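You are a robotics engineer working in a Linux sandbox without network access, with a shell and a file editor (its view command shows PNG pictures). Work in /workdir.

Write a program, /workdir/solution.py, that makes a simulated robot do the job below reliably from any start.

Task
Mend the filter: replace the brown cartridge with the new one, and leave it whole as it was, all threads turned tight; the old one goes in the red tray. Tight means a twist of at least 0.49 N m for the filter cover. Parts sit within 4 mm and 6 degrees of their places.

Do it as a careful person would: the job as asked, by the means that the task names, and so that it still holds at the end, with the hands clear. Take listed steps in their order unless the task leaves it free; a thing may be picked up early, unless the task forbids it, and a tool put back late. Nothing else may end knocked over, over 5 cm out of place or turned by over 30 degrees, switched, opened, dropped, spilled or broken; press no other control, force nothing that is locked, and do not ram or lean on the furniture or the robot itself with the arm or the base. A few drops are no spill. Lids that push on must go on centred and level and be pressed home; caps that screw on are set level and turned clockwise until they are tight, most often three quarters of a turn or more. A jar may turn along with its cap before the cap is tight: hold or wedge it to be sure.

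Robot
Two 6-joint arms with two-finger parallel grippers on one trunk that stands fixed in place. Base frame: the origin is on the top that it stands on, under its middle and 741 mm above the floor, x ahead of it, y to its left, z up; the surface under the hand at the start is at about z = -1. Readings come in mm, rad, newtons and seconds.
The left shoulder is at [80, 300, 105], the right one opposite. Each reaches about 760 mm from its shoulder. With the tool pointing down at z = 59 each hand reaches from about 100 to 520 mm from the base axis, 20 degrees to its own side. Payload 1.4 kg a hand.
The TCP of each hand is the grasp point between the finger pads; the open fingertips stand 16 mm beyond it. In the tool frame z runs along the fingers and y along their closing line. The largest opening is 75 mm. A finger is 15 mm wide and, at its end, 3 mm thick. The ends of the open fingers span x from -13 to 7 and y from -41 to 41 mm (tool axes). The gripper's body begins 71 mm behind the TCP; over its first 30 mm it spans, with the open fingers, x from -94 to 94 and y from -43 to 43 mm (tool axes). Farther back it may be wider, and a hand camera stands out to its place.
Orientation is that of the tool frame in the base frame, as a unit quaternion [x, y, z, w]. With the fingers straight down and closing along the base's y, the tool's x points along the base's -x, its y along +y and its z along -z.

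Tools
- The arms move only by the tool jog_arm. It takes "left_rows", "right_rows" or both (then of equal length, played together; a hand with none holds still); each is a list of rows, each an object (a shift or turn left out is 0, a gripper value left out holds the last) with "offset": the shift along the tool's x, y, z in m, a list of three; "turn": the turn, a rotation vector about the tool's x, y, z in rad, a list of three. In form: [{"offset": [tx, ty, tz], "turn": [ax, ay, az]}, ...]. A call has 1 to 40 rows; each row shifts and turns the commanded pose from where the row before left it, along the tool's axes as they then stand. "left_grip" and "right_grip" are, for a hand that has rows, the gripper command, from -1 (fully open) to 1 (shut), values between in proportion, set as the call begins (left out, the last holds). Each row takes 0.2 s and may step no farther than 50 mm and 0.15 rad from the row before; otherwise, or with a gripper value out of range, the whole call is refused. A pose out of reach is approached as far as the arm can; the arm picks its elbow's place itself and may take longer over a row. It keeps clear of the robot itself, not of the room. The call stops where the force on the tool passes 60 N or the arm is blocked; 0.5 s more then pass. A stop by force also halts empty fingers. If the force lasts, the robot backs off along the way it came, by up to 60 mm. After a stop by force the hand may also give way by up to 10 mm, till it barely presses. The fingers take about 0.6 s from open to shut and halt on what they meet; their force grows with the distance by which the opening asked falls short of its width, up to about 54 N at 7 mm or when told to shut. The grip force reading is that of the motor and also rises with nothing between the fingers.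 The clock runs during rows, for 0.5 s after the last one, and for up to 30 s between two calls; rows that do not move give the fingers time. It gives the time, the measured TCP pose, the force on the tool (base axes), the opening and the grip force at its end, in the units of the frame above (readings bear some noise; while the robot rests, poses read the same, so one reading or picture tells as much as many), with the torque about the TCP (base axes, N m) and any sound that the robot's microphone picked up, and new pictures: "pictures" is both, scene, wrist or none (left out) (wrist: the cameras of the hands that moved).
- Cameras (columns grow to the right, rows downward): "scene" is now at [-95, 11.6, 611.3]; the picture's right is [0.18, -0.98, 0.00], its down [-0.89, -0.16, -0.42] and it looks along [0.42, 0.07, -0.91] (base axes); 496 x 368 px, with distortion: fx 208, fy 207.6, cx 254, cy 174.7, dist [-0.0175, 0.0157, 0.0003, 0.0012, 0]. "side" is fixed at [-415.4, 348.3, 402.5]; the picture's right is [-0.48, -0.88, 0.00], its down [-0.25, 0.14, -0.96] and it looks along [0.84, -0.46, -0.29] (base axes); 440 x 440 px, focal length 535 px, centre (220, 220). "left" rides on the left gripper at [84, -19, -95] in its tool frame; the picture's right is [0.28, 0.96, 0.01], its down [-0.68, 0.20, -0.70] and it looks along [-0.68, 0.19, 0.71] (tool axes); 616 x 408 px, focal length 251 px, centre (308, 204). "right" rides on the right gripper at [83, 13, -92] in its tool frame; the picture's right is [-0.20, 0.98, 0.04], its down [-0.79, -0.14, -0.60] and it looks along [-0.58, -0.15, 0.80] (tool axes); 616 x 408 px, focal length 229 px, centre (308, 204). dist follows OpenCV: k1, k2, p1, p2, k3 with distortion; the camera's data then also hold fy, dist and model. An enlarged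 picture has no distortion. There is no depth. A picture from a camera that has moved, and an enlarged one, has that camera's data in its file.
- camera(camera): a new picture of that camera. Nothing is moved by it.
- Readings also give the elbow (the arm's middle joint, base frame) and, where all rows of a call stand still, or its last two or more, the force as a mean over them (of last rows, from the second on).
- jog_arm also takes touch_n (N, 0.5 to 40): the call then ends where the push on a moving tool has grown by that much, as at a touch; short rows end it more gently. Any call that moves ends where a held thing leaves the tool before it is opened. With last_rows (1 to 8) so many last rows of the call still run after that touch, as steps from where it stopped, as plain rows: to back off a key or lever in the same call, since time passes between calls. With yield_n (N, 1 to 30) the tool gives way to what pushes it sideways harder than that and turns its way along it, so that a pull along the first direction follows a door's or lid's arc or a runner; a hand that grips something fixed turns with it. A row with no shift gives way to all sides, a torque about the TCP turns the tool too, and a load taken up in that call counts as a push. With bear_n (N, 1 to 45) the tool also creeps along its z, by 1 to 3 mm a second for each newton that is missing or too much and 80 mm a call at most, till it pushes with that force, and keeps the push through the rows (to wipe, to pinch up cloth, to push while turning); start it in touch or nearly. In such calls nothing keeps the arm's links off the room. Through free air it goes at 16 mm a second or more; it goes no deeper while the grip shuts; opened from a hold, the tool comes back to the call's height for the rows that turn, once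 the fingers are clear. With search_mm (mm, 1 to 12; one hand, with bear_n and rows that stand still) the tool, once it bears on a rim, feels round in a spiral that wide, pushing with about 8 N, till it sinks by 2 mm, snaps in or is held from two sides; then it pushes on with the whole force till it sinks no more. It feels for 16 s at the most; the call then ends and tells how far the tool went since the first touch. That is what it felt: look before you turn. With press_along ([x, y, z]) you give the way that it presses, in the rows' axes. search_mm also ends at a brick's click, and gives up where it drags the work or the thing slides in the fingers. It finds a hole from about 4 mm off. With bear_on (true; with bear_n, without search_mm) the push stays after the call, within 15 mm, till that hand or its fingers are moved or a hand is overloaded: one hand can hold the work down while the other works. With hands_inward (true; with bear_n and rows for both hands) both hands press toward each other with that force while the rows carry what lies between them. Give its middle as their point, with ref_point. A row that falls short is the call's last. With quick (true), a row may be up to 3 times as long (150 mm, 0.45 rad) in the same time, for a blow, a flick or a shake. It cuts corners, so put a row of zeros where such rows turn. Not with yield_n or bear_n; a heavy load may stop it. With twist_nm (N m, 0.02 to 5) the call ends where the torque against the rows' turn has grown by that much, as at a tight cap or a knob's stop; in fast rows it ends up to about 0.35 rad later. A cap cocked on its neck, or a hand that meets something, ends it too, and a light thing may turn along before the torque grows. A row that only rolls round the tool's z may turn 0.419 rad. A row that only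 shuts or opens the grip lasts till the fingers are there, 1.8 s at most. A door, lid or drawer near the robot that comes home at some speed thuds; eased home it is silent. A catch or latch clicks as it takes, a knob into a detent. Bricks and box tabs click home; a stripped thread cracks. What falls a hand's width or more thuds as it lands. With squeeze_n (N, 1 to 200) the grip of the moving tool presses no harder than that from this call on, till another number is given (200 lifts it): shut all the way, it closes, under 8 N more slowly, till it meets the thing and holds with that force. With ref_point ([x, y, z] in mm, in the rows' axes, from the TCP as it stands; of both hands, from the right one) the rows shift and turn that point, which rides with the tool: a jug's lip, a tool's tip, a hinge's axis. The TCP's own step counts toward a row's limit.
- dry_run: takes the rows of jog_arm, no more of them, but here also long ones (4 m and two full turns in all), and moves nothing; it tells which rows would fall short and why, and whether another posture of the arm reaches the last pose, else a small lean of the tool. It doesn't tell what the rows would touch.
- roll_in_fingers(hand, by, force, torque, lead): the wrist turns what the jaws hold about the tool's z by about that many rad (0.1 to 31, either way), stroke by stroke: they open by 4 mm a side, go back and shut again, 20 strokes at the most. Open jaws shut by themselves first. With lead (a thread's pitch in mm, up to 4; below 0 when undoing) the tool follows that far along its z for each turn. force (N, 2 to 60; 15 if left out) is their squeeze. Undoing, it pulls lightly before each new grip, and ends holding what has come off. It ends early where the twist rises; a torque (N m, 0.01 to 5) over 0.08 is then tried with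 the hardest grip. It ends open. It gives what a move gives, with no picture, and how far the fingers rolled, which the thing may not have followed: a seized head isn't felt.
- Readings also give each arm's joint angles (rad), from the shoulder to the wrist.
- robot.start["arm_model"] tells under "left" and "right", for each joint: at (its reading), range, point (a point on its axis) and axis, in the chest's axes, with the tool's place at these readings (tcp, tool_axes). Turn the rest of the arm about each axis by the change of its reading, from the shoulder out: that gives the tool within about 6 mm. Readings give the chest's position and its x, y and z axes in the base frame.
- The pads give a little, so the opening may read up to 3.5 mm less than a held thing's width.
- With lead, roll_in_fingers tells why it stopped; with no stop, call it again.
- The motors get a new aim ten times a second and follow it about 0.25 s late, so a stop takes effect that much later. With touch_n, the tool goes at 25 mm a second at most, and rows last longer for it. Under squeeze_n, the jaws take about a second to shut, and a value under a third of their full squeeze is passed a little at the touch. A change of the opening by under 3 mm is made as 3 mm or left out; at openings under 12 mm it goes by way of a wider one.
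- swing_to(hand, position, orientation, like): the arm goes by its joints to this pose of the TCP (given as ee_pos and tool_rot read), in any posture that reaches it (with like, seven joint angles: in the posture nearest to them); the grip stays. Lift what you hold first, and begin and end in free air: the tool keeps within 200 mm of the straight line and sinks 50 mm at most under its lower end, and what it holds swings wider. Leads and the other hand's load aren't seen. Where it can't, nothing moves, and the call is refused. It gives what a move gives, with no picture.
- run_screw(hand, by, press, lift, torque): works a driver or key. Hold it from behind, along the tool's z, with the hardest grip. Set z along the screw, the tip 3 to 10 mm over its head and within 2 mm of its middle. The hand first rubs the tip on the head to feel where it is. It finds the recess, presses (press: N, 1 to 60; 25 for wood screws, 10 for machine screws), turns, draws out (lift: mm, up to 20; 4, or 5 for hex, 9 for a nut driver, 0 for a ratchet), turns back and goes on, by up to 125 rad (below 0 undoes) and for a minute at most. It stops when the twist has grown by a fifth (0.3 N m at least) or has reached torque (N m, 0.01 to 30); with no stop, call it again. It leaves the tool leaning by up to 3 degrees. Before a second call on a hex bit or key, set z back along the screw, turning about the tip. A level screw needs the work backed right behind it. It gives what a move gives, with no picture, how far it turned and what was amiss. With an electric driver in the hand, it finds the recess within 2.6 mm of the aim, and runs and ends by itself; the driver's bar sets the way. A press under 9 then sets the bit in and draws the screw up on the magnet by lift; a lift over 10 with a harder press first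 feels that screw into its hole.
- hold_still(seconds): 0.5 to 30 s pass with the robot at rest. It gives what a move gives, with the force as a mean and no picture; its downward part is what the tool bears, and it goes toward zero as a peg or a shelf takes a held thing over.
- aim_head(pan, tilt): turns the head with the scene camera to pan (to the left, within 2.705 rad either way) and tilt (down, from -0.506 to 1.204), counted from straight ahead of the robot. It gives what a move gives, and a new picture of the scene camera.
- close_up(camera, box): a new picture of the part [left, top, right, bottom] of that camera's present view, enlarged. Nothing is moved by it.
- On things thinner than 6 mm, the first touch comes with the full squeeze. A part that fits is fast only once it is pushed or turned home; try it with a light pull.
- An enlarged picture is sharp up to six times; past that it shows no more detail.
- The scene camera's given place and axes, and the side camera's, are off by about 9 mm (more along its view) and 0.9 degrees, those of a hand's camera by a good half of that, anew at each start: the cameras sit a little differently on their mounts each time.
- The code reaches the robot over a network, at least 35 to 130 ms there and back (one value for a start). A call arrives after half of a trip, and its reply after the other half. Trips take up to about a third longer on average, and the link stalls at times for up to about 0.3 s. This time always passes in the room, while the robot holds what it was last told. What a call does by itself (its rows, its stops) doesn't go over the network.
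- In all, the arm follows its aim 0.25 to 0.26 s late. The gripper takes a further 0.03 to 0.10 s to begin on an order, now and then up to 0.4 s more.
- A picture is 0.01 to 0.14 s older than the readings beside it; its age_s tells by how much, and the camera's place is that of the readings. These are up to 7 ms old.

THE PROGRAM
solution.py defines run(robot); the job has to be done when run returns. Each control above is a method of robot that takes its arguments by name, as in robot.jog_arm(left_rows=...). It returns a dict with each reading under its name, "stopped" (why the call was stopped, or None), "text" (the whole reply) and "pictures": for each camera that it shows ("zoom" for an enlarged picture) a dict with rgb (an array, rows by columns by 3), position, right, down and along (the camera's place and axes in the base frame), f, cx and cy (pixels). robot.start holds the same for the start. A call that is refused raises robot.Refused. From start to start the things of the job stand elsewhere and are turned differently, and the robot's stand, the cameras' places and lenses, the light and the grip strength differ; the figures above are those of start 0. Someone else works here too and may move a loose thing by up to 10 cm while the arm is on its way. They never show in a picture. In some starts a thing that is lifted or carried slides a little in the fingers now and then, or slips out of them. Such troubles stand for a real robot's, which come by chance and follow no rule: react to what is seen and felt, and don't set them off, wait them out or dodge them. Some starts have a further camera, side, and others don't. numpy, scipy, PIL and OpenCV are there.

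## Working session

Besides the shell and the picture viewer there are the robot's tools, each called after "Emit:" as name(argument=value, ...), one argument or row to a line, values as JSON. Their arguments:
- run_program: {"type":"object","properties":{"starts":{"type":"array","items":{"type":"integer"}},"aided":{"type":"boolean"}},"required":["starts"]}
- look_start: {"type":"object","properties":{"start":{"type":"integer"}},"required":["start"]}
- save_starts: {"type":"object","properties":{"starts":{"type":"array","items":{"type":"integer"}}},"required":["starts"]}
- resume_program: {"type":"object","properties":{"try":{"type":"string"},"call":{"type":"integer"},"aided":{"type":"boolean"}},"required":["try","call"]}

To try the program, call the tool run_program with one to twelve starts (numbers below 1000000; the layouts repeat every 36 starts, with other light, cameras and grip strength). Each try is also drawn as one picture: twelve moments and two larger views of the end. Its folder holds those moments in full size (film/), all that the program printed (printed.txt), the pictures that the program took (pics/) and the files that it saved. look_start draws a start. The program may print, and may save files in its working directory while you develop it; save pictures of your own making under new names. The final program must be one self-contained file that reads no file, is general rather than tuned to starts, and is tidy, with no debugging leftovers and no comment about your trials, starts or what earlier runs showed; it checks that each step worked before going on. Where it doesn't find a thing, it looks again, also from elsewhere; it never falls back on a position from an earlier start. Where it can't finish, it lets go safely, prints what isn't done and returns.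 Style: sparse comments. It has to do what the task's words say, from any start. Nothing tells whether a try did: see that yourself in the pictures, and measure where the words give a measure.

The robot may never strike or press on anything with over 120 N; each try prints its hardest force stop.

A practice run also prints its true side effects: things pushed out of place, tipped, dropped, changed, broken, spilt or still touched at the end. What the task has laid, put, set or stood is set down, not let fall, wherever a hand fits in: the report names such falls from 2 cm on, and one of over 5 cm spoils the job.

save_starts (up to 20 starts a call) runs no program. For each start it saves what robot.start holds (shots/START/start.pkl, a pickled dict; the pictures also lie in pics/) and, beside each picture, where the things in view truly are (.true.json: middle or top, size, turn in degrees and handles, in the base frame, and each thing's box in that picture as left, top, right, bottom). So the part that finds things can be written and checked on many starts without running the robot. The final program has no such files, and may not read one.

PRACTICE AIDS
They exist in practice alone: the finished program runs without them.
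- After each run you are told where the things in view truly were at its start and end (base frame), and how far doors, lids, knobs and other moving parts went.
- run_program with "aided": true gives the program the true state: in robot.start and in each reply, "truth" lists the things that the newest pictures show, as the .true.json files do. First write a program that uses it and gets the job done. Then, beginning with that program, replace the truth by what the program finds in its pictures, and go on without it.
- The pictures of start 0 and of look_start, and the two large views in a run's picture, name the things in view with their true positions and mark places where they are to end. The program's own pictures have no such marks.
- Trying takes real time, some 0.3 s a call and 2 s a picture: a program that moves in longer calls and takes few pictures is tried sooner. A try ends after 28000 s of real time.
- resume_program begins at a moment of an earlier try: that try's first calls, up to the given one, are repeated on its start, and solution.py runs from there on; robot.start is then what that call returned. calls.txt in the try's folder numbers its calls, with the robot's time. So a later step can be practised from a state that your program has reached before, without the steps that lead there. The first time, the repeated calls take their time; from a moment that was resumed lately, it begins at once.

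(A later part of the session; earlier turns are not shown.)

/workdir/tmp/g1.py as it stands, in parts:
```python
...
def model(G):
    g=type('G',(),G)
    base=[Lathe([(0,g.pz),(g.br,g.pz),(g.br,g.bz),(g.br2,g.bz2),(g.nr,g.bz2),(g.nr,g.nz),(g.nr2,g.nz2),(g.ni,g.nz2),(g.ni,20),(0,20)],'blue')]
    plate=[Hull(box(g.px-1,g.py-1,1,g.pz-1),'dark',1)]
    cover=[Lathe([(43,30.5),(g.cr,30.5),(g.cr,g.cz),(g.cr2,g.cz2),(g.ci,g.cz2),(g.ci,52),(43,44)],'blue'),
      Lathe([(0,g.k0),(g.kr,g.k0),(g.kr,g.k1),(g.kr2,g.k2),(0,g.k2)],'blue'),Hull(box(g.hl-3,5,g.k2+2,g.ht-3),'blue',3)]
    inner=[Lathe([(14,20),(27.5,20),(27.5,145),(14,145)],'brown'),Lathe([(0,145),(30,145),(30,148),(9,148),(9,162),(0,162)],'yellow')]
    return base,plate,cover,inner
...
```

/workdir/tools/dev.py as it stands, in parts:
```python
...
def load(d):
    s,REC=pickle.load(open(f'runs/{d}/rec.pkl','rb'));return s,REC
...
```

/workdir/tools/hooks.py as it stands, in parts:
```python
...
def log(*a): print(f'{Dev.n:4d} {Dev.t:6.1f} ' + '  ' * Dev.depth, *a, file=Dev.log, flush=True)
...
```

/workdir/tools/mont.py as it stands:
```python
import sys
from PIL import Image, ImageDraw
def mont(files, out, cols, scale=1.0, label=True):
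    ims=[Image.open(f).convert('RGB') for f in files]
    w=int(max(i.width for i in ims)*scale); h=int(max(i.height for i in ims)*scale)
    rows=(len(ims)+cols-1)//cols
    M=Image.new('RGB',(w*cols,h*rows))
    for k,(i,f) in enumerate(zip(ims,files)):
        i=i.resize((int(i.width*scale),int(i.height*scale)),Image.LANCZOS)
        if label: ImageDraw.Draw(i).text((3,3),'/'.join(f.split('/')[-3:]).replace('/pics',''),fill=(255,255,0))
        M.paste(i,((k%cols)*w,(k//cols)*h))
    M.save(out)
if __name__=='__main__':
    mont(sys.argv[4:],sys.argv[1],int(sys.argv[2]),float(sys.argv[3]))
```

View /workdir/runs/011_start3/film.png

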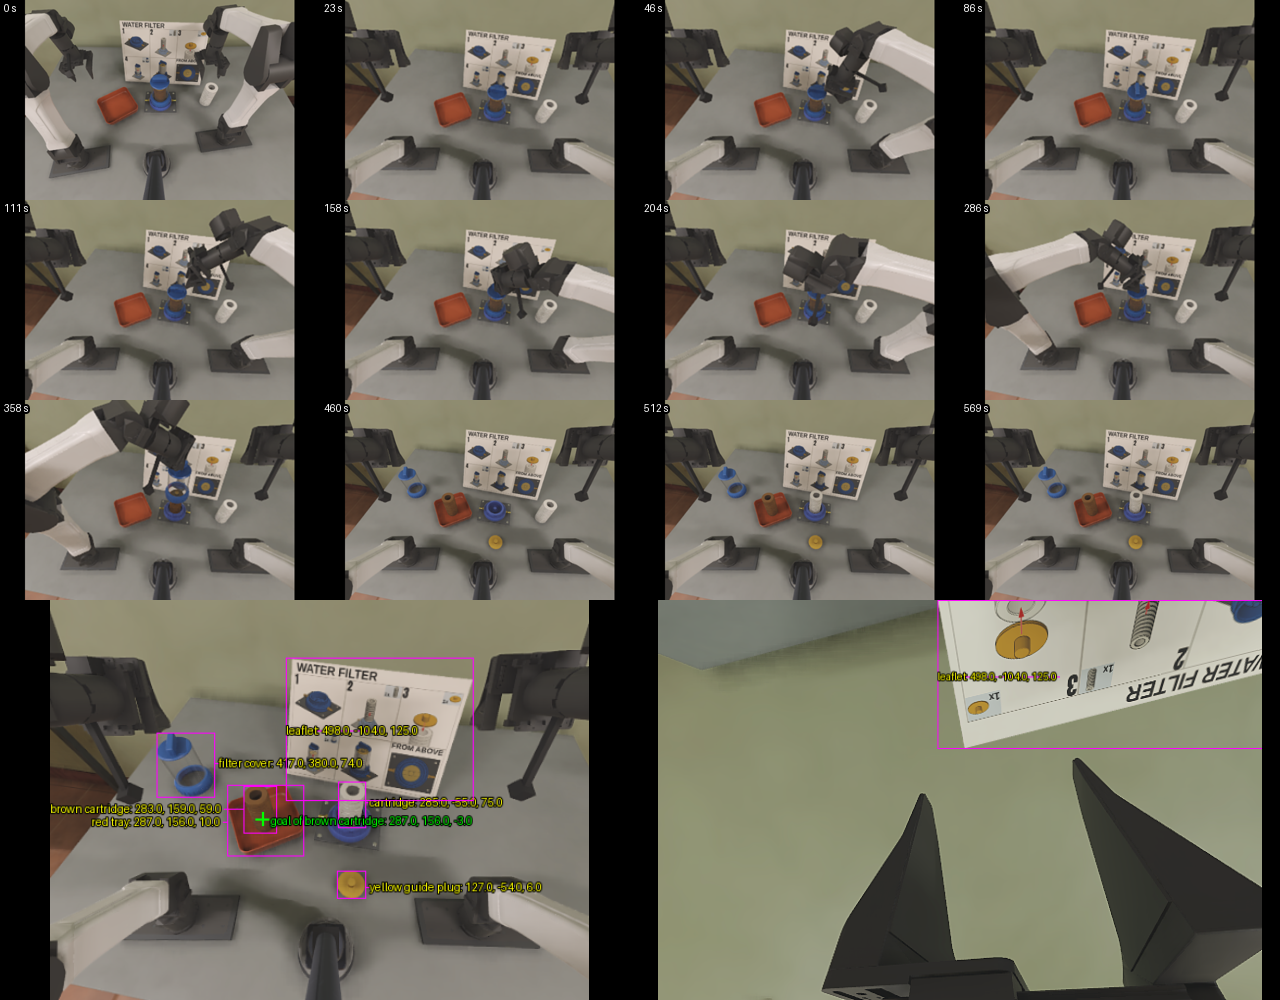

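```bash
cd /workdir && cat > tools/lg.sh <<'E'
#!/bin/bash
# lg.sh run from to [width] : log lines by call number
awk -v a=$2 -v b=$3 '$1+0>=a && $1+0<=b' runs/$1/log.txt | sed -E 's/ +/ /g; s/\[ /[/g; s/ \]/]/g' | cut -c1-${4:-230}
E
chmod +x tools/lg.sh; grep -n "draw_up> True" runs/011_start3/log.txt; tools/lg.sh 011_start3 205 312 | grep -v "route>" | head -150
```

```text
309: 181  360.5    draw_up> True 
354: 208  396.9      draw_up> True 
407: 236  436.6      draw_up> True 
453: 265  471.8      draw_up> True 
 205 391.4 follow> r [278.2 -60.9 155.8] az 53 ln 35 err [0.3 0.7 -0.5] [-0. -0. 0.] F [3.9, 2.1, 2.8] Tz 0.06 w 47.6 
 206 393.8 fingers> r 0 -> 17.0 force 28.1 at [277.2 -61.4 156.1] 
 206 393.8 draw_up right
 207 395.1 follow> r [275.3 -62.5 168.7] az 53 ln 35 err [-1.9 -1.1 -1.4] [-0.2 0.3 0.2] F [-1.4, -3.5, -4.2] Tz 0.04 w 17.0 trim [0.2 -0.1 -0.3 0. 0.2 0.2] bel [277.9 -59.9 150.4] TRUE [284. -55. 154.] yaw -99 tilt 0 
 208 396.9 follow> r [277.7 -61.6 193.] az 53 ln 35 err [0.5 -0.2 1.9] [0.1 -0.2 0.1] F [-2.2, -1.9, -3.2] Tz 0.06 w 17.0 trim [0.2 -0. -0.1 -0.1 0.2 0.3] bel [280.5 -58.9 174.7] TRUE [285. -54. 179.] yaw -99 tilt 0 
 208 396.9 draw_up> True 
 208 396.9 put right
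 209 402.3 follow> r [129.7 -65.8 55.3] az 105 ln 34 err [-0.6 -2. -1.3] [-0.5 0.2 0.1] F [3.7, 3.3, 1.2] Tz -0.06 w 17.0 trim [0.2 -0.1 -0.1 -0.4 0.2 0.4] bel [129.3 -62.2 36.9] TRUE [138. -62. 38.] yaw -47 tilt 2 
 209 402.3 line_up right
 210 402.3 match> filter right ok q 0.78 len 364 d [-5.8 3.6 -1.3] [0.6 0.3 0.2] at [276.6 -56.7 13.4] yaw 80 tilt 0.7 
 210 402.3 match> guide plug right NO q 0.54 len 116 d [-0.6 0.9 1.1] [-0.3 -0.4 0.] at [132.9 -62.3 38.] yaw 134 tilt 1.4 TRUE [138. -61. 38.] yaw -47 tilt 2 
 210 402.3 match> guide plug right NO q 0.52 len 116 d [-1.5 4.6 1.] [10. 2.3 0.] at [133. -62.4 37.7] yaw 134 tilt 2.6 TRUE [138. -61. 38.] yaw -47 tilt 2 
 210 402.3 match> guide plug right NO q 0.23 len 44 d [-0.9 0. 2.4] [-2.3 -0.3 0.] at [131.6 -59.5 40.5] yaw 135 tilt 8.9 TRUE [138. -61. 38.] yaw -47 tilt 2 
 210 402.3 match> guide plug right NO q 0.17 len 46 d [2.2 -0.7 -2.4] [-1. -0.5 0.] at [137.6 -71.8 34.8] yaw 137 tilt 26.9 TRUE [138. -61. 38.] yaw -47 tilt 2 
 210 402.3 match> guide plug right NO q 0.12 len 24 d [-0.7 -1. -0.4] [-0.8 0.5 0.] at [130.8 -57. 39.7] yaw 137 tilt 23.5 TRUE [138. -61. 38.] yaw -47 tilt 2 
 211 404.2 follow> r [128.8 -65.5 43.2] az 105 ln 35 err [-1.5 -1.8 -1.3] [0. 0.3 -0.1] F [0.4, -1.5, 3.3] Tz -0.04 w 17.0 trim [0.3 0.2 -0.5 -0.3 0.4 0.3] bel [128.4 -61.7 24.9] TRUE [133. -60. 26.] yaw -47 tilt 1 
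 212 405.2 follow> r [131.2 -61.5 46.8] az 104 ln 35 err [0.9 2.3 2.2] [0.3 -0.4 0.1] F [-2.8, -3.9, -2.8] Tz 0.02 w 17.0 trim [0.2 0.1 -0.2 -0.3 0.2 0.3] bel [131. -57.6 28.5] TRUE [135. -56. 30.] yaw -46 tilt 0 
 213 406.2 follow> r [130.4 -64.5 44.4] az 105 ln 35 err [0. -0.7 -0.2] [-0. 0.1 -0.2] F [-0.8, 1.0, 2.2] Tz -0.06 w 17.0 trim [0.2 0.2 -0.3 -0.3 0.2 0.2] bel [130. -60.7 26.1] TRUE [134. -58. 27.] yaw -47 tilt 1 
 213 406.2 lower right
 214 407.4 follow> r [130.2 -64.4 35.3] az 105 ln 35 err [-0.1 -0.6 -1.2] [-0.1 -0.2 0.1] F [-0.3, -1.1, 3.7] Tz -0.07 w 17.0 trim [0.2 0.2 -0.4 -0.2 0.1 0.3] bel [130. -60.6 17.] TRUE [134. -59. 18.] yaw -46 tilt 1 
 215 409.5 follow> r [130.6 -60.9 23.] az 105 ln 36 err [0.3 2.8 2.4] [0.8 -0. 0.3] F [-1.1, 0.6, 3.4] Tz -0.03 w 17.0 trim [0.2 0.2 -0.4 -0.2 0.1 0.3] bel [130.2 -56.9 4.7] TRUE [134. -54. 6.] yaw -46 tilt 0 
 216 410.7 follow> r [132.7 -57. 22.8] az 103 ln 36 err [2.4 6.8 6.3] [1.7 -0.5 -0.2] F [-0.7, -1.2, 6.9] Tz 0.05 w 17.0 trim [0.2 0.2 -0.4 -0.2 0.1 0.3] bel [132.5 -52.7 4.6] TRUE [136. -50. 6.] yaw -46 tilt 1 
 216 410.7 lower> True 
 216 410.7 let_go right
 218 412.8 !! MOVED yellow guide plug [136.0, -50.0, 6.0] -> [126.0, -52.0, 6.0] 1
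 218 412.8 fingers> r 49 -> 49.0 force 0.1 at [133. -56.3 23.7] 
 219 415.3 follow> r [139.3 -84.5 84.] az 104 ln 37 err [0.1 -2.1 -0.8] [-0.2 0.5 0.1] F [-1.4, 2.1, -3.7] Tz -0.09 w 49.0 
 220 415.3 match> filter right NO q 0.59 len 280 d [2.2 -1.2 0.6] [0.3 0.2 -0.1] at [283.7 -61.6 15.8] yaw 79 tilt 0.4 
 220 415.3 match> guide plug right ok q 0.69 len 170 d [-4.5 5.1 1.3] [0.2 -0.1 -0.] at [125.5 -54.9 7.5] yaw 135 tilt 0.2 TRUE [127. -54. 6.] yaw -46 tilt 0 
 220 415.3 carry old cartridge
 221 420.8 follow> r [301.6 -300.2 301.3] az -0 ln 55 err [1.6 -0.3 1.3] [-0.1 -0.5 -0.] F [1.0, 2.3, -3.0] Tz 0.11 w 49.0 
 221 420.8 check_table 
 221 420.8 locate red tray
 222 420.8 match> red tray scene ok q 0.91 len 626 d [0.7 0. -0.] [0. -0.2 -0.2] at [286. 151.6 11.3] yaw 23 tilt 2.0 TRUE [287. 156. 10.] yaw -66 tilt 0 
 222 420.8 locate new cartridge
 223 420.8 match> new cartridge scene ok q 1.00 len 526 d [-0.6 0.1 -0.] [0. -0. 0.] at [244.3 -286.2 55.2] yaw 0 tilt 1.0 TRUE [253. -282. 55.] yaw -140 tilt 0 
 223 420.8 locate cover
 224 420.8 match> cover scene ok q 0.78 len 832 d [-0.8 -0.5 0.9] [-0. -0.1 0.1] at [424.9 374.8 72.3] yaw 15 tilt 0.2 TRUE [417. 380. 74.] yaw -164 tilt 0 
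 224 420.8 locate guide plug
 225 420.8 match> guide plug scene ok q 0.90 len 242 d [-2.7 0.7 -0.3] [-0. 0.1 0.] at [122.8 -54.2 7.2] yaw 135 tilt 0.2 TRUE [127. -54. 6.] yaw -46 tilt 0 
 226 420.8 take old cartridge
 226 420.8 grasp right old cartridge
 227 423.0 fingers> r 75 -> 75.0 force 0.0 at [301. -301.6 301.5] 
 228 426.2 follow> r [257.8 -90.1 172.2] az 53 ln 45 err [-0.9 -0. -1.3] [-0.2 0.5 -0.1] F [-0.7, -0.9, 2.7] Tz -0.1 w 75.0 
 229 426.2 match> filter right NO q 0.80 len 82 d [1. -3. -1.9] [0.1 0.2 0.] at [282.5 -63.3 13.2] yaw 79 tilt 0.2 
 229 426.2 match> old cartridge right ok q 0.92 len 314 d [2.1 -2.3 -2.7] [-0.4 -0. 0.] at [283.6 -62.6 73.] yaw 83 tilt 0.4 TRUE [284. -57. 75.] yaw -100 tilt 0 
 230 428.2 follow> r [279.1 -67.1 125.7] az 52 ln 45 err [-1. -0.2 -0.4] [-0.1 -0.2 0.1] F [0.3, -1.8, 2.4] Tz 0.05 w 75.0 
 231 428.2 match> filter right NO q 0.71 len 136 d [1.4 -2.8 -2.8] [-0.2 -0.1 0.1] at [282.9 -63.2 12.4] yaw 80 tilt 0.2 
 231 428.2 match> old cartridge right ok q 0.94 len 270 d [-1.1 -0.7 -0.3] [-0.3 0. 0.] at [282.6 -63.3 72.7] yaw 83 tilt 0.6 TRUE [284. -57. 75.] yaw -100 tilt 0 
 232 429.7 follow> r [279.3 -67.5 114.2] az 52 ln 44 err [0.2 -0.1 0.4] [-0.2 -0.1 -0.1] F [0.7, -1.0, 1.8] Tz 0.04 w 75.0 
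 233 431.7 fingers> r 0 -> 54.0 force 43.1 at [279.7 -67.2 114.3] 
 233 431.7 draw_up right
 234 433.0 follow> r [280.5 -67.5 126.2] az 52 ln 44 err [0.8 -0.3 -2.1] [-0.5 0.2 -0.] F [1.5, -0.1, -4.9] Tz 0.08 w 54.0 trim [0.3 -0.5 0. -0.4 0. 0.5] bel [283.2 -64. 84.5] TRUE [285. -58. 86.] yaw -100 tilt 0 
 235 434.8 follow> r [278.6 -66.7 151.3] az 52 ln 45 err [-1.1 0.5 -0.] [0.3 0.3 -0.2] F [0.4, -0.4, -4.7] Tz 0.03 w 54.0 trim [0.2 -0.4 -0.1 -0.3 0.1 0.2] bel [281.3 -62.6 109.7] TRUE [283. -58. 111.] yaw -100 tilt 0 
 236 436.6 follow> r [280.4 -67.9 174.] az 52 ln 45 err [0.6 -0.7 -0.3] [-0.1 -0.2 0.2] F [-2.0, -1.9, -4.7] Tz -0.03 w 54.0 trim [0.3 -0.3 -0.2 -0.2 0.2 0.5] bel [283.4 -64.1 132.4] TRUE [284. -58. 135.] yaw -100 tilt 0 
 236 436.6 draw_up> True 
 236 436.6 put right
 237 440.7 follow> r [282.1 147.7 168.] az 60 ln 46 err [-2.1 0.6 9.1] [1.2 -0.4 -0.3] F [-1.8, -5.2, -3.2] Tz 0.07 w 54.0 trim [0.1 0.4 -0.2 -0.1 -0. 0.1] bel [284.7 153.2 126.5] TRUE [281. 157. 127.] yaw -92 tilt 1 
 237 440.7 line_up right
 238 440.7 match> old cartridge right ok q 0.82 len 230 d [0.7 0.1 0.1] [0.8 -0.5 -0.] at [285.4 153.3 126.7] yaw 90 tilt 2.2 TRUE [281. 157. 127.] yaw -92 tilt 1 
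 239 442.0 follow> r [283.4 145.9 145.3] az 60 ln 44 err [-0.5 -1.7 -1.5] [-0.2 0.3 -0.] F [-2.2, -1.2, -0.3] Tz -0.09 w 54.0 trim [0.2 0.5 -0.5 -0.1 0.1 0.1] bel [285.8 149.9 103.7] TRUE [280. 155. 104.] yaw -92 tilt 1 
 240 443.0 follow> r [284.7 148.3 150.1] az 60 ln 45 err [0.9 0.7 3.2] [0.3 -0.2 0.1] F [-3.9, -7.1, -3.4] Tz -0.03 w 54.0 trim [0.2 0.5 -0.1 -0.2 0.1 0.2] bel [287.5 152.7 108.6] TRUE [282. 158. 109.] yaw -92 tilt 1 
 241 444.0 follow> r [282.6 147.5 144.5] az 60 ln 44 err [-1.3 -0.1 -2.4] [-0.1 -0. 0.1] F [-0.4, 0.6, 1.7] Tz 0.1 w 54.0 trim [0.1 0.6 -0.6 0.1 0.1 0.2] bel [285.2 151.6 102.9] TRUE [281. 156. 104.] yaw -92 tilt 1 
 242 445.0 follow> r [285.3 148.4 149.4] az 59 ln 44 err [1.4 0.8 2.5] [0.2 -0. -0.3] F [-3.6, -5.8, -3.7] Tz 0.05 w 54.0 trim [0.2 0.5 -0.1 -0.2 0. 0.1] bel [288. 152.7 107.9] TRUE [282. 158. 109.] yaw -92 tilt 1 
 242 445.0 lower right
 243 446.5 follow> r [283.4 147.5 129.5] az 60 ln 44 err [-0.4 -0.1 -0.9] [0. 0.1 -0.1] F [-0.3, 0.2, 2.3] Tz -0.01 w 54.0 trim [0.2 0.5 -0.2 -0.1 0. 0.] bel [286. 151.7 87.9] TRUE [281. 156. 89.] yaw -92 tilt 1 
 244 447.9 follow> r [283.4 147.6 114.8] az 60 ln 44 err [-0.5 -0. 1.] [0.2 0.1 -0.] F [-0.3, -0.2, 2.2] Tz -0.04 w 54.0 trim [0.1 0.6 -0.3 -0. 0.1 -0.1] bel [286. 151.8 73.3] TRUE [281. 157. 74.] yaw -92 tilt 1 
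 245 449.9 follow> r [284. 147.1 100.] az 60 ln 45 err [0.1 -0.5 2.2] [0.1 -0.3 0.2] F [-0.7, -1.5, 1.4] Tz -0.02 w 54.0 trim [0.1 0.6 -0.3 -0. 0.1 -0.1] bel [286.8 151.3 58.5] TRUE [283. 157. 59.] yaw -92 tilt 1 
 246 451.1 follow> r [284.9 148.8 99.5] az 60 ln 45 err [1.1 1.2 5.6] [0.8 -0.5 -0.] F [0.4, -0.3, 3.2] Tz 0.05 w 54.0 trim [0.1 0.6 -0.3 -0. 0.1 -0.1] bel [287.9 153.5 58.] TRUE [283. 159. 59.] yaw -92 tilt 0 
 246 451.1 lower> True 
 246 451.1 let_go right
 248 453.2 fingers> r 75 -> 75.0 force 0.1 at [285.1 148.9 100.7] 
 249 455.0 follow> r [269.3 120.8 149.6] az 59 ln 44 err [0.3 -0.7 -7.9] [-0.9 0.6 -0.1] F [1.3, -0.2, -3.1] Tz 0.1 w 75.0 
 250 455.0 match> old cartridge right ok q 0.92 len 328 d [1.1 2.6 0.1] [0.1 -0.1 -0.] at [287.6 154.3 60.4] yaw 90 tilt 0.1 TRUE [283. 159. 59.] yaw -92 tilt 0 
 250 455.0 carry new cartridge
 251 459.5 follow> r [298.3 -300.8 300.9] az 0 ln 55 err [-1.7 -0.9 0.9] [-0.2 -0.2 0.2] F [1.4, 2.6, 4.5] Tz -0.07 w 75.0 
 251 459.5 check_table 
 251 459.5 locate red tray
 252 459.5 match> red tray scene ok q 0.89 len 552 d [-0. -0.1 0.] [-0. 0. -0.] at [286. 151.5 11.3] yaw 23 tilt 2.0 TRUE [287. 156. 10.] yaw -66 tilt 0 
 252 459.5 locate new cartridge
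 253 459.5 match> new cartridge scene ok q 1.00 len 526 d [-0.1 -0. 0.] [-0. 0. -0.] at [244.3 -286.2 55.2] yaw 0 tilt 1.0 TRUE [253. -282. 55.] yaw -140 tilt 0 
 253 459.5 locate old cartridge
 254 459.5 match> old cartridge scene ok q 0.56 len 270 d [-4.7 0.5 -0.3] [-0.1 0. -0.] at [282.9 154.8 60.1] yaw 90 tilt 0.1 TRUE [283. 159. 59.] yaw -92 tilt 0 
 254 459.5 locate cover
 255 459.5 match> cover scene ok q 0.81 len 858 d [-0.5 -0.3 0.6] [-0. -0. 0.1] at [423.7 373.9 73.6] yaw 15 tilt 0.1 TRUE [417. 380. 74.] yaw -164 tilt 0 
 255 459.5 locate guide plug
 256 459.5 match> guide plug scene ok q 0.91 len 244 d [0. -0. -0.2] [-0. 0.1 0.] at [122.8 -54.3 7.] yaw 135 tilt 0.2 TRUE [127. -54. 6.] yaw -46 tilt 0 
 257 459.5 take new cartridge
 257 459.5 grasp right new cartridge
 258 463.0 follow> r [218.8 -270.9 159.4] az -30 ln 36 err [0.9 -0.2 0.8] [0.1 -0.2 0.2] F [2.1, -0.8, 2.6] Tz 0.09 w 75.0 
 259 463.0 match> new cartridge right ok q 1.00 len 420 d [-0.9 -6.5 -0.7] [-0.6 0.9 -0.4] at [243.3 -292.7 54.6] yaw -0 tilt 1.3 TRUE [253. -282. 55.] yaw -140 tilt 0 
 260 465.5 follow> r [241. -290.3 106.9] az -33 ln 35 err [0.5 -0.3 -1.7] [-0.1 0.2 -0.3] F [-0.7, 2.9, 3.1] Tz -0.07 w 75.0 
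 261 465.5 match> new cartridge right ok q 0.74 len 330 d [-1.3 -0.5 -2.7] [0. 0.4 -0.2] at [242. -293.2 51.9] yaw -1 tilt 1.4 TRUE [253. -282. 55.] yaw -140 tilt 0 
 262 467.1 follow> r [240.1 -290.5 95.6] az -32 ln 36 err [0.7 0. 1.7] [-0.1 -0.6 0.1] F [1.3, 3.4, 3.0] Tz -0.1 w 75.0 
 263 468.9 fingers> r 0 -> 53.4 force 42.0 at [240.2 -290.1 95.] 
 263 468.9 draw_up right
 264 470.3 follow> r [240.9 -289.9 109.8] az -32 ln 35 err [0.7 0.2 0.8] [-0. 0.4 -0.] F [-3.5, 1.0, -4.5] Tz -0.08 w 53.4 trim [0.6 -0.6 0.1 0.1 0.3 0.5] bel [242.5 -293. 66.7] TRUE [253. -282. 70.] yaw -140 tilt 0 
 265 471.8 follow> r [240.7 -290.3 129.7] az -32 ln 36 err [0.5 -0.2 -0.3] [-0.1 0. -0.] F [-1.5, 0.2, -5.4] Tz -0.05 w 53.4 trim [0.6 -0.7 0.1 0.2 0.2 0.5] bel [242.4 -293.5 86.6] TRUE [252. -282. 90.] yaw -140 tilt 0 
 265 471.8 draw_up> True 
 265 471.8 put right
 266 476.5 follow> r [276.7 -62. 170.5] az 46 ln 36 err [-2.2 -0. 3.7] [0.7 -0.5 0.1] F [-2.6, -4.4, -2.4] Tz -0.1 w 53.0 trim [0.4 -0. -0.1 0.3 0.2 0.4] bel [279.7 -59.9 127.4] TRUE [280. -55. 132.] yaw -62 tilt 1 
 266 476.5 line_up right
 267 476.5 match> filter right NO q 0.74 len 70 d [0.5 -3.3 -1.1] [-0. 0.2 0.] at [282. -63.6 14.] yaw 79 tilt 0.2 
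 267 476.5 match> new cartridge right ok q 0.90 len 290 d [-1.4 -0.5 2.5] [0.3 -0.1 -0.] at [278.3 -60.4 129.8] yaw 75 tilt 1.1 TRUE [280. -55. 132.] yaw -62 tilt 1 
 268 478.1 follow> r [279.5 -62. 152.2] az 46 ln 35 err [-0.8 -0.7 -0.1] [0.2 -0.1 0.1] F [-1.0, 0.3, 1.8] Tz -0.06 w 53.0 trim [0.4 0.2 -0.4 0.4 0.3 0.5] bel [280.7 -60.9 111.5] TRUE [282. -53. 114.] yaw -62 tilt 0 
 268 478.1 lower right
 269 479.3 follow> r [280.3 -61.9 140.5] az 45 ln 35 err [0.1 -0.7 0.1] [-0.3 -0.3 -0.3] F [0.2, -0.9, 2.2] Tz 0.05 w 53.0 trim [0.3 0.3 -0.4 0.4 -0.1 0.4] bel [281.8 -61.3 99.8] TRUE [283. -53. 102.] yaw -62 tilt 0 
 270 480.7 follow> r [279.4 -61. 128.7] az 46 ln 35 err [-0.9 0.3 0.3] [-0. 0.2 0.1] F [-1.5, 0.2, 1.8] Tz -0.08 w 53.0 trim [0.2 0.2 -0.2 0.1 -0. 0.3] bel [280.4 -60. 88.] TRUE [282. -52. 90.] yaw -62 tilt 1 
 271 482.8 follow> r [282. -63.3 113.4] az 45 ln 35 err [1.7 -2. 1.1] [-0.4 -0.2 0.2] F [-0.3, -1.2, 4.5] Tz -0.01 w 53.0 trim [0.2 0.2 -0.2 0.1 -0. 0.3] bel [283.3 -62.6 72.7] TRUE [285. -55. 75.] yaw -61 tilt 0 
 272 484.2 follow> r [281. -61.7 113.4] az 45 ln 35 err [0.8 -0.4 5.1] [-0.3 -0.1 0.1] F [1.2, -3.1, 9.7] Tz 0.09 w 53.0 trim [0.2 0.2 -0.2 0.1 -0. 0.3] bel [282.3 -60.9 72.7] TRUE [286. -54. 75.] yaw -62 tilt 0 
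 272 484.2 lower> True 
 272 484.2 let_go right
 274 486.3 fingers> r 75 -> 75.0 force 0.0 at [282.1 -63.1 113.9] 
 275 488.3 follow> r [263.9 -81.8 171.7] az 45 ln 34 err [0.1 -0.4 -4.] [-0.6 0.5 -0.1] F [1.8, -0.7, -4.5] Tz 0.1 w 75.0 
 276 488.3 match> filter right ok q 0.72 len 210 d [2.4 -4.3 -1.3] [-0.2 -0.1 -0.] at [283.9 -64.7 13.9] yaw 79 tilt 0.3 
 276 488.3 match> new cartridge right ok q 0.87 len 370 d [0.7 1.1 -0.8] [-0.2 0.1 0.] at [281.5 -59.6 75.1] yaw 75 tilt 0.2 TRUE [285. -55. 75.] yaw -62 tilt 0 
 276 488.3 carry guide plug
 277 491.4 follow> r [298.8 -301.7 303.3] az 0 ln 56 err [-1.2 -1.8 3.3] [-0. -0.8 0.1] F [0.8, 3.0, -2.9] Tz -0.04 w 75.0 
 277 491.4 check_table 
 277 491.4 locate red tray
 278 491.4 match> red tray scene ok q 0.89 len 556 d [0.2 -0.1 0.1] [-0. -0. -0.1] at [285.5 151. 11.6] yaw 23 tilt 2.0 TRUE [287. 156. 10.] yaw -66 tilt 0 
 278 491.4 locate old cartridge
 279 491.4 match> old cartridge scene ok q 0.61 len 290 d [0.4 -0. -0.1] [-0.1 0. -0.] at [282.6 154.3 60.2] yaw 90 tilt 0.1 TRUE [283. 159. 59.] yaw -92 tilt 0 
 279 491.4 locate cover
 280 491.4 match> cover scene ok q 0.80 len 848 d [-0.2 -0.1 0.2] [-0. -0. 0.] at [423.1 372.8 74.5] yaw 15 tilt 0.1 TRUE [417. 380. 74.] yaw -164 tilt 0 
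 280 491.4 locate guide plug
 281 491.4 match> guide plug scene ok q 0.91 len 244 d [0.1 0.2 -0.2] [-0. 0.1 0.] at [122.2 -54.5 7.1] yaw 135 tilt 0.2 TRUE [127. -54. 6.] yaw -46 tilt 0 
 282 491.4 take guide plug
 282 491.4 grasp right guide plug
 283 493.4 fingers> r 50 -> 50.0 force 0.1 at [297.9 -301.3 303.] 
 284 498.7 follow> r [128.4 -84.3 85.] az 106 ln 35 err [-1.5 -1.4 -2.4] [-0.7 0.2 0.] F [0.4, -0.9, 2.5] Tz -0.09 w 50.0 
 285 498.7 match> filter right ok q 0.73 len 360 d [-2.7 3.4 -0.5] [0.7 0.2 0.4] at [278.1 -57.4 14.9] yaw 80 tilt 0.7 
 285 498.7 match> guide plug right ok q 0.66 len 166 d [0.1 1.3 0.4] [0.3 -0. -0.] at [121. -53.9 8.] yaw 135 tilt 0.4 TRUE [127. -54. 6.] yaw -46 tilt 0 
 286 501.1 follow> r [121.9 -58.2 38.] az 105 ln 35 err [-0. -0.9 -0.5] [-0.1 -0.1 -0.1] F [1.7, -2.2, 2.6] Tz 0.1 w 50.0 
 287 501.1 match> filter right ok q 0.75 len 326 d [-0.2 0.4 -0.3] [0.3 0. -0.3] at [279.3 -61.1 15.7] yaw 79 tilt 0.3 
 287 501.1 match> guide plug right NO q 0.50 len 124 d [-0.8 0.3 -0.1] [0.3 0. -0.] at [119.9 -53.7 7.9] yaw 135 tilt 0.7 TRUE [127. -54. 6.] yaw -46 tilt 0 
 287 501.1 TROUBLE the guide plug is not where it was
 287 501.1 recover 
 287 501.1 let_go right
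 289 503.5 fingers> r 75 -> 75.0 force 0.0 at [122.8 -58.5 38.4] 
 290 505.7 follow> r [129.6 -85.2 99.1] az 105 ln 35 err [0.2 -1.6 -1.] [-0.2 0.4 -0.] F [-0.2, 1.8, -2.5] Tz -0.07 w 75.0 
 291 510.9 follow> r [300.7 -299.9 301.4] az -0 ln 56 err [0.7 -0. 1.4] [-0.1 -0.6 -0.2] F [1.3, 1.6, -2.9] Tz 0.07 w 75.0 
 291 510.9 carry guide plug
 291 510.9 check_table 
 291 510.9 locate red tray
 292 510.9 match> red tray scene ok q 0.88 len 550 d [0.8 -0. 0.1] [-0. -0. -0.2] at [284.7 150.2 12.2] yaw 23 tilt 2.0 TRUE [287. 156. 10.] yaw -66 tilt 0 
 292 510.9 locate old cartridge
 293 510.9 match> old cartridge scene ok q 0.56 len 270 d [0.8 -0. -0.1] [-0. 0.1 -0.] at [281.8 153.5 60.7] yaw 90 tilt 0.2 TRUE [283. 159. 59.] yaw -92 tilt 0 
 293 510.9 locate cover
 294 510.9 match> cover scene ok q 0.80 len 846 d [-0.1 -0. 0.1] [-0. -0. -0.1] at [422.7 371.3 75.3] yaw 15 tilt 0.1 TRUE [417. 380. 74.] yaw -164 tilt 0 
```

```bash
cd /workdir && for s in 1 2 8; do echo == $s; grep -E "TROUBLE|MOVED|TEXT|draw_up> True" runs/011_start$s/log.txt | sed -E 's/ +/ /g' | cut -c1-200 | head -20; done; ls runs/011_start3/pics | tail -42 | head -12; head -5 runs/011_start3/calls.txt | cut -c1-200
```

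```text
== 1
 192 371.0 !! MOVED filter cover [327.0, 113.0, 124.0] -> [334.0, 109.0, 119.0] 0
 204 395.7 TROUBLE the right hand did not get hold of the cover
 218 422.6 TROUBLE the right hand did not get hold of the cover
 230 447.9 TROUBLE the right hand did not get hold of the cover
 243 472.7 TROUBLE the right hand did not get hold of the cover
 245 474.9 TROUBLE the right arm cannot reach that far
== 2
 183 353.3 draw_up> True 
 209 390.7 !! MOVED brown cartridge [354.0, 5.0, 76.0] -> [351.0, 3.0, 87.0] 0
 210 392.7 !! MOVED brown cartridge [351.0, 3.0, 87.0] -> [349.0, 0.0, 107.0] 1
 210 392.7 draw_up> True 
 211 398.2 !! MOVED brown cartridge [349.0, 0.0, 107.0] -> [314.0, -123.0, 57.0] 2
 213 401.1 !! MOVED brown cartridge [314.0, -123.0, 57.0] -> [319.0, -121.0, 58.0] 5
 232 452.9 TROUBLE the guide plug does not go down into its place
 235 461.2 !! MOVED brown cartridge [328.0, -118.0, 56.0] -> [319.0, -126.0, 60.0] 12
 240 476.3 !! MOVED brown cartridge [319.0, -125.0, 60.0] -> [314.0, -126.0, 60.0] 12
 247 494.6 !! MOVED brown cartridge [315.0, -125.0, 59.0] -> [308.0, -128.0, 59.0] 7
 254 512.9 !! MOVED brown cartridge [307.0, -129.0, 57.0] -> [301.0, -134.0, 57.0] 2
 254 512.9 TROUBLE the guide plug does not go down into its place
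 254 512.9 TROUBLE the right hand cannot bring the guide plug to its place
 254 512.9 TROUBLE the right hand cannot bring the guide plug to its place
 255 518.8 !! MOVED brown cartridge [301.0, -134.0, 57.0] -> [250.0, -300.0, 196.0] 31
== 8
 179 344.6 draw_up> True 
 201 379.7 draw_up> True 
 230 416.6 draw_up> True 
 262 454.0 !! MOVED cartridge [139.0, -164.0, 76.0] -> [124.0, -78.0, 18.0] 90
 263 455.7 TROUBLE the new cartridge does not come up
 283 475.8 TEXT ["right hand out of reach, approached as far as the arm can: row 6 (row 6: the arm would meet the robot's body; short by 4.0 mm and 0.0 rad)"]
 283 475.8 TROUBLE the right arm was stopped: out of reach
 299 495.2 TEXT ["right hand out of reach, approached as far as the arm can: row 1 (row 1: the arm would meet the robot's body; short by 4.0 mm and 0.0 rad)"]
 299 495.2 TROUBLE the right arm was stopped: out of reach
 313 513.3 TEXT ["right hand out of reach, approached as far as the arm can: row 6 (row 6: the arm would meet the robot's body; short by 4.0 mm and 0.0 rad)"]
 313 513.3 TROUBLE the right arm was stopped: out of reach
332_zoom.json
332_zoom.png
333_zoom.json
333_zoom.png
334_zoom.json
334_zoom.png
335_zoom.json
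335_zoom.png
336_scene.json
336_scene.png
339_right.json
339_right.png
1 0.1 s camera
2 0.3 s camera
3 1.6 s aim_head
4 2.9 s close_up
5 6.6 s camera
```

```bash
cd /workdir && tools/lg.sh 011_start1 184 204 | grep -v "route>"; echo; tools/lg.sh 011_start2 203 212 | grep -v "route>"; echo;  tools/lg.sh 011_start8 256 283 | grep -v -E "route>|locate"
```

```text
 184 356.2 follow> r [307.5 -298.5 301.7] az 0 ln 56 err [7.5 1.2 1.7] [0.2 -0.9 0.2] F [-0.5, -1.2, 1.1] Tz 0.09 w 47.7 
 185 359.9 follow> l [327. 143. 249.2] az -81 ln 50 err [1. -0. -0.2] [-0.2 -0. 0.3] F [-3.8, 0.2, -4.7] Tz 0.06 w 47.7 
 186 359.9 match> cover left ok q 0.93 len 378 d [0.1 -0.3 0.1] [0.1 -0. -0.8] at [332. 101.9 117.6] yaw -82 tilt 0.1 TRUE [334. 108. 119.] yaw 99 tilt 0 
 187 362.1 follow> l [331.2 108.7 205.5] az -83 ln 50 err [0.2 -0.2 -2.] [-0.1 0.5 -0.1] F [3.6, 0.1, 2.6] Tz -0.06 w 47.7 
 188 363.5 follow> l [331.9 108.2 195.2] az -83 ln 50 err [0.8 -0.7 -0.3] [-0.1 0.2 -0.] F [4.3, -0.2, 3.3] Tz -0.07 w 47.7 
 189 365.1 fingers> l 0 -> 15.9 force 56.4 at [331.4 108.4 194.4] 
 190 368.2 follow> l [327.2 107.2 195.5] az -37 ln 50 err [0.1 1.1 0.7] [0. -0.3 -0.2] F [4.3, 0.0, 2.0] Tz -0.14 w 15.9 
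 190 368.2 turn> 46 -> 45.6 TRUE [333. 109. 119.] yaw 144 tilt 0 [37.0, 200.0] (4s)
 190 368.2 draw_up left
 191 369.6 follow> l [323.3 110.7 201.1] az -36 ln 48 err [-3.9 3.5 -8.5] [1.1 1.5 0.3] F [-2.2, 3.4, -9.7] Tz -0.06 w 15.9 trim [-0.3 -0.5 -0.6 -0.7 -0.3 -0.7] bel [326. 107.2 123.5] TRUE [327. 113. 124.] yaw 145 tilt 2 
 191 369.6 draw_up> False 
 192 371.0 !! MOVED filter cover [327.0, 113.0, 124.0] -> [334.0, 109.0, 119.0] 0
 192 371.0 follow> l [328. 107. 195.5] az -36 ln 51 err [0.8 -0.2 -0.] [0.1 -0.5 0.4] F [5.0, -0.1, -0.5] Tz -0.06 w 15.9 
 193 373.9 follow> l [325.1 106.1 199.6] az 7 ln 50 err [-0.8 3.4 3.6] [10.6 2.8 -11.6] F [10.9, 8.6, 1.1] Tz -3.46 w 34.0 
 193 373.9 turn> 46 -> 34.2 TRUE [334. 109. 119.] yaw 146 tilt 0 [38.0, 200.0] 
 193 373.9 let_go left
 195 376.5 fingers> l 63 -> 62.9 force 0.0 at [326. 104.4 202.1] 
 196 378.8 follow> l [291. 99.9 256.6] az 7 ln 49 err [-1. -0.5 0.3] [0.2 0.3 0.] F [-0.3, 5.0, -4.6] Tz -0.08 w 62.9 
 197 382.5 follow> l [299.7 300.4 299.5] az 0 ln 55 err [-0.3 0.1 -0.5] [0.3 -0.1 0.3] F [1.2, -2.5, 4.1] Tz 0.07 w 62.9 
 197 382.5 grasp right cover
 198 388.2 follow> r [279.6 102.1 255.8] az -1 ln 61 err [-4.7 -2.3 13.6] [1.9 -1.2 0.6] F [0.8, -4.4, -1.8] Tz 0.06 w 47.7 
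 199 388.2 match> cover right ok q 0.68 len 278 d [-0.8 -1.1 -1.4] [-0.1 -0.1 -0.2] at [331.2 101.1 117.1] yaw -3 tilt 0.2 TRUE [334. 109. 119.] yaw 146 tilt 0 
 200 391.0 follow> r [325.7 105. 201.1] az -3 ln 60 err [2.5 2.6 -4.7] [-0.4 -0.4 -0.1] F [-0.1, 5.4, 3.9] Tz -0.06 w 47.7 
 201 392.4 follow> r [325.4 105.3 192.] az -3 ln 61 err [2.2 2.8 -1.8] [0.3 -0.6 -0.4] F [0.1, 8.3, 3.8] Tz -0.01 w 47.7 
 202 393.3 follow> r [323.4 101. 192.] az -4 ln 60 err [0.2 -1.5 -1.8] [-0.7 -0.1 -0.3] F [0.0, 7.5, 3.3] Tz -0.09 w 47.7 
 203 394.3 follow> r [322.9 103.4 192.4] az -3 ln 60 err [-0.3 1. -1.4] [-0. 0.3 0.3] F [0.4, 8.3, 3.6] Tz -0.05 w 47.7 
 204 395.7 fingers> r 0 -> 36.3 force 56.6 at [322.8 103.5 192.1] 
 204 395.7 TROUBLE the right hand did not get hold of the cover
 204 395.7 recover 
 204 395.7 let_go right

 203 382.5 match> filter right NO q 0.52 len 64 d [-1.9 1.1 -0.9] [0. 0.1 -0.1] at [358.4 7.6 15.5] yaw 58 tilt 0.1 
 203 382.5 match> guide plug right ok q 0.98 len 242 d [0.6 -0.4 -0.8] [0.1 -0.4 -0.] at [359.6 8.7 140.8] yaw 60 tilt 0.5 TRUE [353. 7. 142.] yaw -86 tilt 0 
 204 384.1 follow> r [357.3 6.9 160.8] az 45 ln 35 err [0.2 0.7 1.5] [-0.1 0.2 -0.2] F [4.5, 1.8, 3.2] Tz 0.11 w 47.6 
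 205 385.1 follow> r [358.4 8.4 158.9] az 45 ln 36 err [1.3 2.2 -0.4] [0.2 -0.2 0.1] F [4.8, 3.1, 4.2] Tz -0.04 w 47.6 
 206 386.0 follow> r [358.8 6.2 158.6] az 45 ln 36 err [1.7 -0.1 -0.7] [0.2 -0.2 -0.2] F [4.8, 4.8, 3.7] Tz -0.02 w 47.6 
 207 387.0 follow> r [356.6 5.3 159.1] az 45 ln 35 err [-0.5 -0.9 -0.2] [-0.2 0.1 -0.] F [-0.1, -1.9, -3.1] Tz -0.04 w 47.6 
 208 389.4 fingers> r 0 -> 16.8 force 29.2 at [356.2 4.8 159.5] 
 208 389.4 draw_up right
 209 390.7 !! MOVED brown cartridge [354.0, 5.0, 76.0] -> [351.0, 3.0, 87.0] 0
 209 390.7 follow> r [353.6 2.6 170.] az 45 ln 34 err [-2.6 -2.2 -3.5] [-0.5 0.4 0.1] F [-4.5, -5.3, -5.8] Tz 0.03 w 16.8 trim [-0. 0.1 -0.6 0. -0. 0.] bel [356.9 6.3 151.3] TRUE [350. 4. 153.] yaw -85 tilt 1 
 210 392.7 !! MOVED brown cartridge [351.0, 3.0, 87.0] -> [349.0, 0.0, 107.0] 1
 210 392.7 follow> r [352.5 1.2 190.6] az 45 ln 33 err [-3.7 -3.6 -3.9] [-1.1 1.1 -0.] F [-4.4, -4.8, -7.8] Tz 0.01 w 16.8 trim [-0. -0. -0.7 -0.8 -0. -0.] bel [355.5 4.7 171.8] TRUE [348. 2. 173.] yaw -85 tilt 1 
 210 392.7 draw_up> True 
 210 392.7 put right
 211 398.2 !! MOVED brown cartridge [349.0, 0.0, 107.0] -> [314.0, -123.0, 57.0] 2
 211 398.2 follow> r [315.3 -127.6 131.5] az 31 ln 54 err [49.5 35.3 72.9] [11.4 -16.3 -0.] F [-2.4, 0.2, 17.7] Tz 0.02 w 16.8 trim [-0.2 1.2 1.9 2.2 -0.2 -0.1] bel [324.4 -121.2 115.6] TRUE [315. -123. 123.] yaw -100 tilt 2 
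 211 398.2 line_up right
 212 398.2 match> filter right ok q 0.71 len 196 d [-0.1 -1.2 -11.3] [-0.5 0.3 0.1] at [360.2 5.2 5.1] yaw 58 tilt 0.6 
 212 398.2 match> guide plug right NO q 0.04 len 8 d [0.1 -0.3 -0.3] [-0.1 -0.2 -0.] at [327.3 -118.8 122.5] yaw 46 tilt 21.0 TRUE [315. -123. 123.] yaw -100 tilt 2 
 212 398.2 match> guide plug right NO q 0.46 len 122 d [-2.6 -2.4 1.9] [-6.3 10.6 0.] at [321.5 -122.7 122.7] yaw 45 tilt 4.0 TRUE [315. -123. 123.] yaw -100 tilt 2 
 212 398.2 match> guide plug right NO q 0.08 len 14 d [-0.1 -0.4 -0.1] [-0.3 0.1 -0.] at [329.7 -117.4 125.4] yaw 47 tilt 32.7 TRUE [315. -123. 123.] yaw -100 tilt 2 
 212 398.2 match> guide plug right NO q 0.45 len 120 d [0.6 -0.3 3.] [-0. -0. 0.] at [321.1 -122.6 122.5] yaw 46 tilt 4.5 TRUE [315. -123. 123.] yaw -100 tilt 2 
 212 398.2 match> guide plug right NO q 0.01 len 2 d [-0.1 0.3 0.1] [0.1 0. 0.] at [331.9 -115.6 129.2] yaw 50 tilt 45.9 TRUE [315. -123. 123.] yaw -100 tilt 2 

 256 446.0 follow> l [140.3 -157.1 96.8] az -91 ln 45 err [-1.1 2.5 -3.7] [0.6 0.1 -0.2] F [0.2, 0.1, 1.9] Tz 0.0 w 75.0 
 257 446.9 follow> l [142.9 -162.3 103.9] az -90 ln 47 err [1.5 -2.7 3.4] [-0.7 -0.1 0.1] F [-0.9, 4.6, -0.7] Tz -0.08 w 75.0 
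 258 448.7 fingers> l 0 -> 54.2 force 39.7 at [142.5 -162.4 104.] 
 258 448.7 draw_up left
 259 450.1 follow> l [143.6 -163.8 117.] az -90 ln 46 err [1.1 -1.3 -1.] [0.3 0. 0.1] F [0.1, 2.4, -3.7] Tz -0.05 w 54.2 trim [0.2 -0.1 0.4 -0.4 -0.1 0.1] bel [142.3 -167. 72.5] TRUE [142. -166. 65.] yaw -88 tilt 0 
 260 451.6 follow> l [141.6 -163. 129.2] az -91 ln 45 err [-0.9 -0.5 -9.8] [1.2 0.2 -0.] F [0.8, 0.6, -4.2] Tz -0.12 w 54.2 trim [0.1 -1. 0.3 -0.4 -0.2 0.1] bel [140.2 -165.6 84.6] TRUE [139. -165. 77.] yaw -88 tilt 1 
 260 451.6 draw_up> False 
 260 451.6 let_go left
 262 454.0 !! MOVED cartridge [139.0, -164.0, 76.0] -> [124.0, -78.0, 18.0] 90
 262 454.0 fingers> l 75 -> 75.0 force 0.0 at [142.4 -162.4 127.9] 
 263 455.7 follow> l [144.5 -131.6 177.8] az -91 ln 45 err [1.6 -1.3 -6.7] [0.8 0.2 0.4] F [-1.1, -0.7, -3.7] Tz 0.09 w 75.0 
 263 455.7 TROUBLE the new cartridge does not come up
 263 455.7 recover 
 263 455.7 let_go left
 265 457.7 fingers> l 75 -> 75.0 force 0.0 at [144. -131.6 177.1] 
 266 459.5 follow> l [146.8 -101.1 230.] az -91 ln 44 err [2.5 -0.9 -4.3] [0.7 0.2 -0.] F [-0.6, 0.1, -2.3] Tz 0.14 w 75.0 
 267 463.9 follow> l [298.3 300.4 301.2] az 0 ln 56 err [-1.8 0.4 1.2] [0.3 -0.7 -0.] F [0.4, -1.9, 3.3] Tz -0.11 w 75.0 
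 267 463.9 carry new cartridge
 267 463.9 check_table 
 268 463.9 match> red tray scene ok q 0.74 len 456 d [-0.2 -0.1 0.2] [0.1 -0.1 -0.2] at [353.7 210.9 8.2] yaw 0 tilt 2.0 TRUE [355. 210. 8.] yaw -91 tilt 0 
 269 463.9 match> new cartridge scene NO q 0.02 len 10 d [0.4 4.4 -0.] [0. 0. -0.] at [140.5 -161.2 84.6] yaw -0 tilt 0.6 TRUE [124. -78. 18.] yaw -170 tilt 90 
 271 463.9 match> new cartridge scene NO q 0.27 len 110 d [2.7 0.2 0.1] [-0.1 0. 0.] at [495.2 -222.3 51.2] yaw 0 tilt 0.1 TRUE [124. -78. 18.] yaw -170 tilt 90 
 272 463.9 match> new cartridge scene NO q 0.23 len 80 d [3.1 3.6 0.1] [0. -0. -0.] at [535.6 -93.9 51.2] yaw -0 tilt 0.0 TRUE [124. -78. 18.] yaw -170 tilt 90 
 273 463.9 match> new cartridge scene NO q 0.28 len 76 d [7.8 -7.4 0.3] [0.1 0.1 0.] at [605.3 120.1 51.4] yaw 0 tilt 0.1 TRUE [124. -78. 18.] yaw -170 tilt 90 
 274 463.9 match> new cartridge scene NO q 0.19 len 100 d [3.1 0.1 0.] [-0.1 0. -0.] at [125.6 -37.4 51.1] yaw -0 tilt 0.1 TRUE [124. -78. 18.] yaw -170 tilt 90 
 275 463.9 match> new cartridge scene ok q 0.82 len 432 d [0.8 -0.2 -0.4] [-0. -0.2 4.1] at [126.7 -75.5 15.7] yaw -4 tilt 90.0 TRUE [124. -78. 18.] yaw -170 tilt 90 
 276 463.9 match> old cartridge scene ok q 0.80 len 382 d [0.3 0.2 -0.3] [-0.1 -0.1 0.] at [358.3 205.4 55.8] yaw 135 tilt 0.2 TRUE [359. 202. 57.] yaw -40 tilt 0 
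 277 463.9 match> cover scene ok q 0.82 len 696 d [0. 0. -0.] [0. -0. -7.5] at [130.4 101.7 69.1] yaw -44 tilt 0.2 TRUE [129. 99. 71.] yaw 134 tilt 0 
 278 463.9 match> guide plug scene ok q 0.95 len 254 d [0. 0. 0.] [-0. -0.1 -0.] at [333.1 -177. 2.5] yaw 75 tilt 0.3 TRUE [329. -180. 4.] yaw -104 tilt 0 
 279 463.9 take new cartridge
 279 463.9 grasp right new cartridge
 280 468.7 fingers> r 75 -> 75.0 force 0.0 at [298.9 -299.3 302.7] 
 281 473.8 follow> r [147.1 -129.9 87.] az 131 ln 30 err [-2.2 -0.8 -2.4] [-0.3 1.5 -0.4] F [1.7, -1.6, 2.4] Tz 0.05 w 75.0 
 282 473.8 match> filter right NO q 0.30 len 18 d [-4.6 -3.3 -2.9] [0.1 -0. -0.3] at [335.4 7.6 7.7] yaw 90 tilt 0.1 
 282 473.8 match> new cartridge right ok q 0.96 len 294 d [-5.4 -0.2 1.3] [0.2 0. 0.2] at [121.4 -75.7 17.] yaw 53 tilt 89.9 TRUE [124. -78. 18.] yaw -170 tilt 90 
 283 475.8 TEXT ["right hand out of reach, approached as far as the arm can: row 6 (row 6: the arm would meet the robot's body; short by 4.0 mm and 0.0 rad)"]
 283 475.8 TROUBLE the right arm was stopped: out of reach
 283 475.8 recover 
 283 475.8 let_go right
```

```bash
cd /workdir
ls runs/011_start3/pics | grep -E "right.png" | tr '\n' ' '; sed -n 285,287p runs/011_start3/calls.txt; cat runs/011_start3/pics/339_right.json
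```

```text
000_right.png 002_right.png 031_right.png 034_right.png 036_right.png 062_right.png 096_right.png 131_right.png 161_right.png 190_right.png 237_right.png 239_right.png 247_right.png 258_right.png 267_right.png 269_right.png 276_right.png 289_right.png 298_right.png 300_right.png 306_right.png 316_right.png 325_right.png 327_right.png 339_right.png 341_right.png 353_right.png 355_right.png 367_right.png 369_right.png 285 498.7 s camera
286 501.1 s jog_arm
287 501.2 s camera
{"position": [152.1, -189.5, 110.5], "right": [-0.9839, -0.0884, 0.1552], "down": [0.1396, 0.1608, 0.9771], "along": [-0.1113, 0.983, -0.1459], "f": 256.3, "cx": 308.0, "cy": 204.0, "age_s": 0.103}
```

```bash
cd /workdir && cat > tmp/a.py <<'E'
exec(open('tools/dev.py').read())
s,R=load('011_start3')
print(R[286][2]['text']); print(R[286][2]['pictures']['right'].keys()); print(R[285][2]['text']); print(R[281][2]['text'])
E
python3 tmp/a.py; python3 tools/mont.py tmp/a.png 2 1 runs/011_start3/pics/{247,325,327,239}_right.png; df -h . | tail -1; du -sh runs/011_start3
```

```text
/dev/vda        252G  1.8G   80G   3% /
32M	runs/011_start3Traceback (most recent call last):
  File "/workdir/tmp/a.py", line 2, in <module>
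    s,R=load('011_start3')
        ~~~~^^^^^^^^^^^^^^
  File "<string>", line 5, in load
FileNotFoundError: [Errno 2] No such file or directory: 'runs/011_start3/rec.pkl'
```

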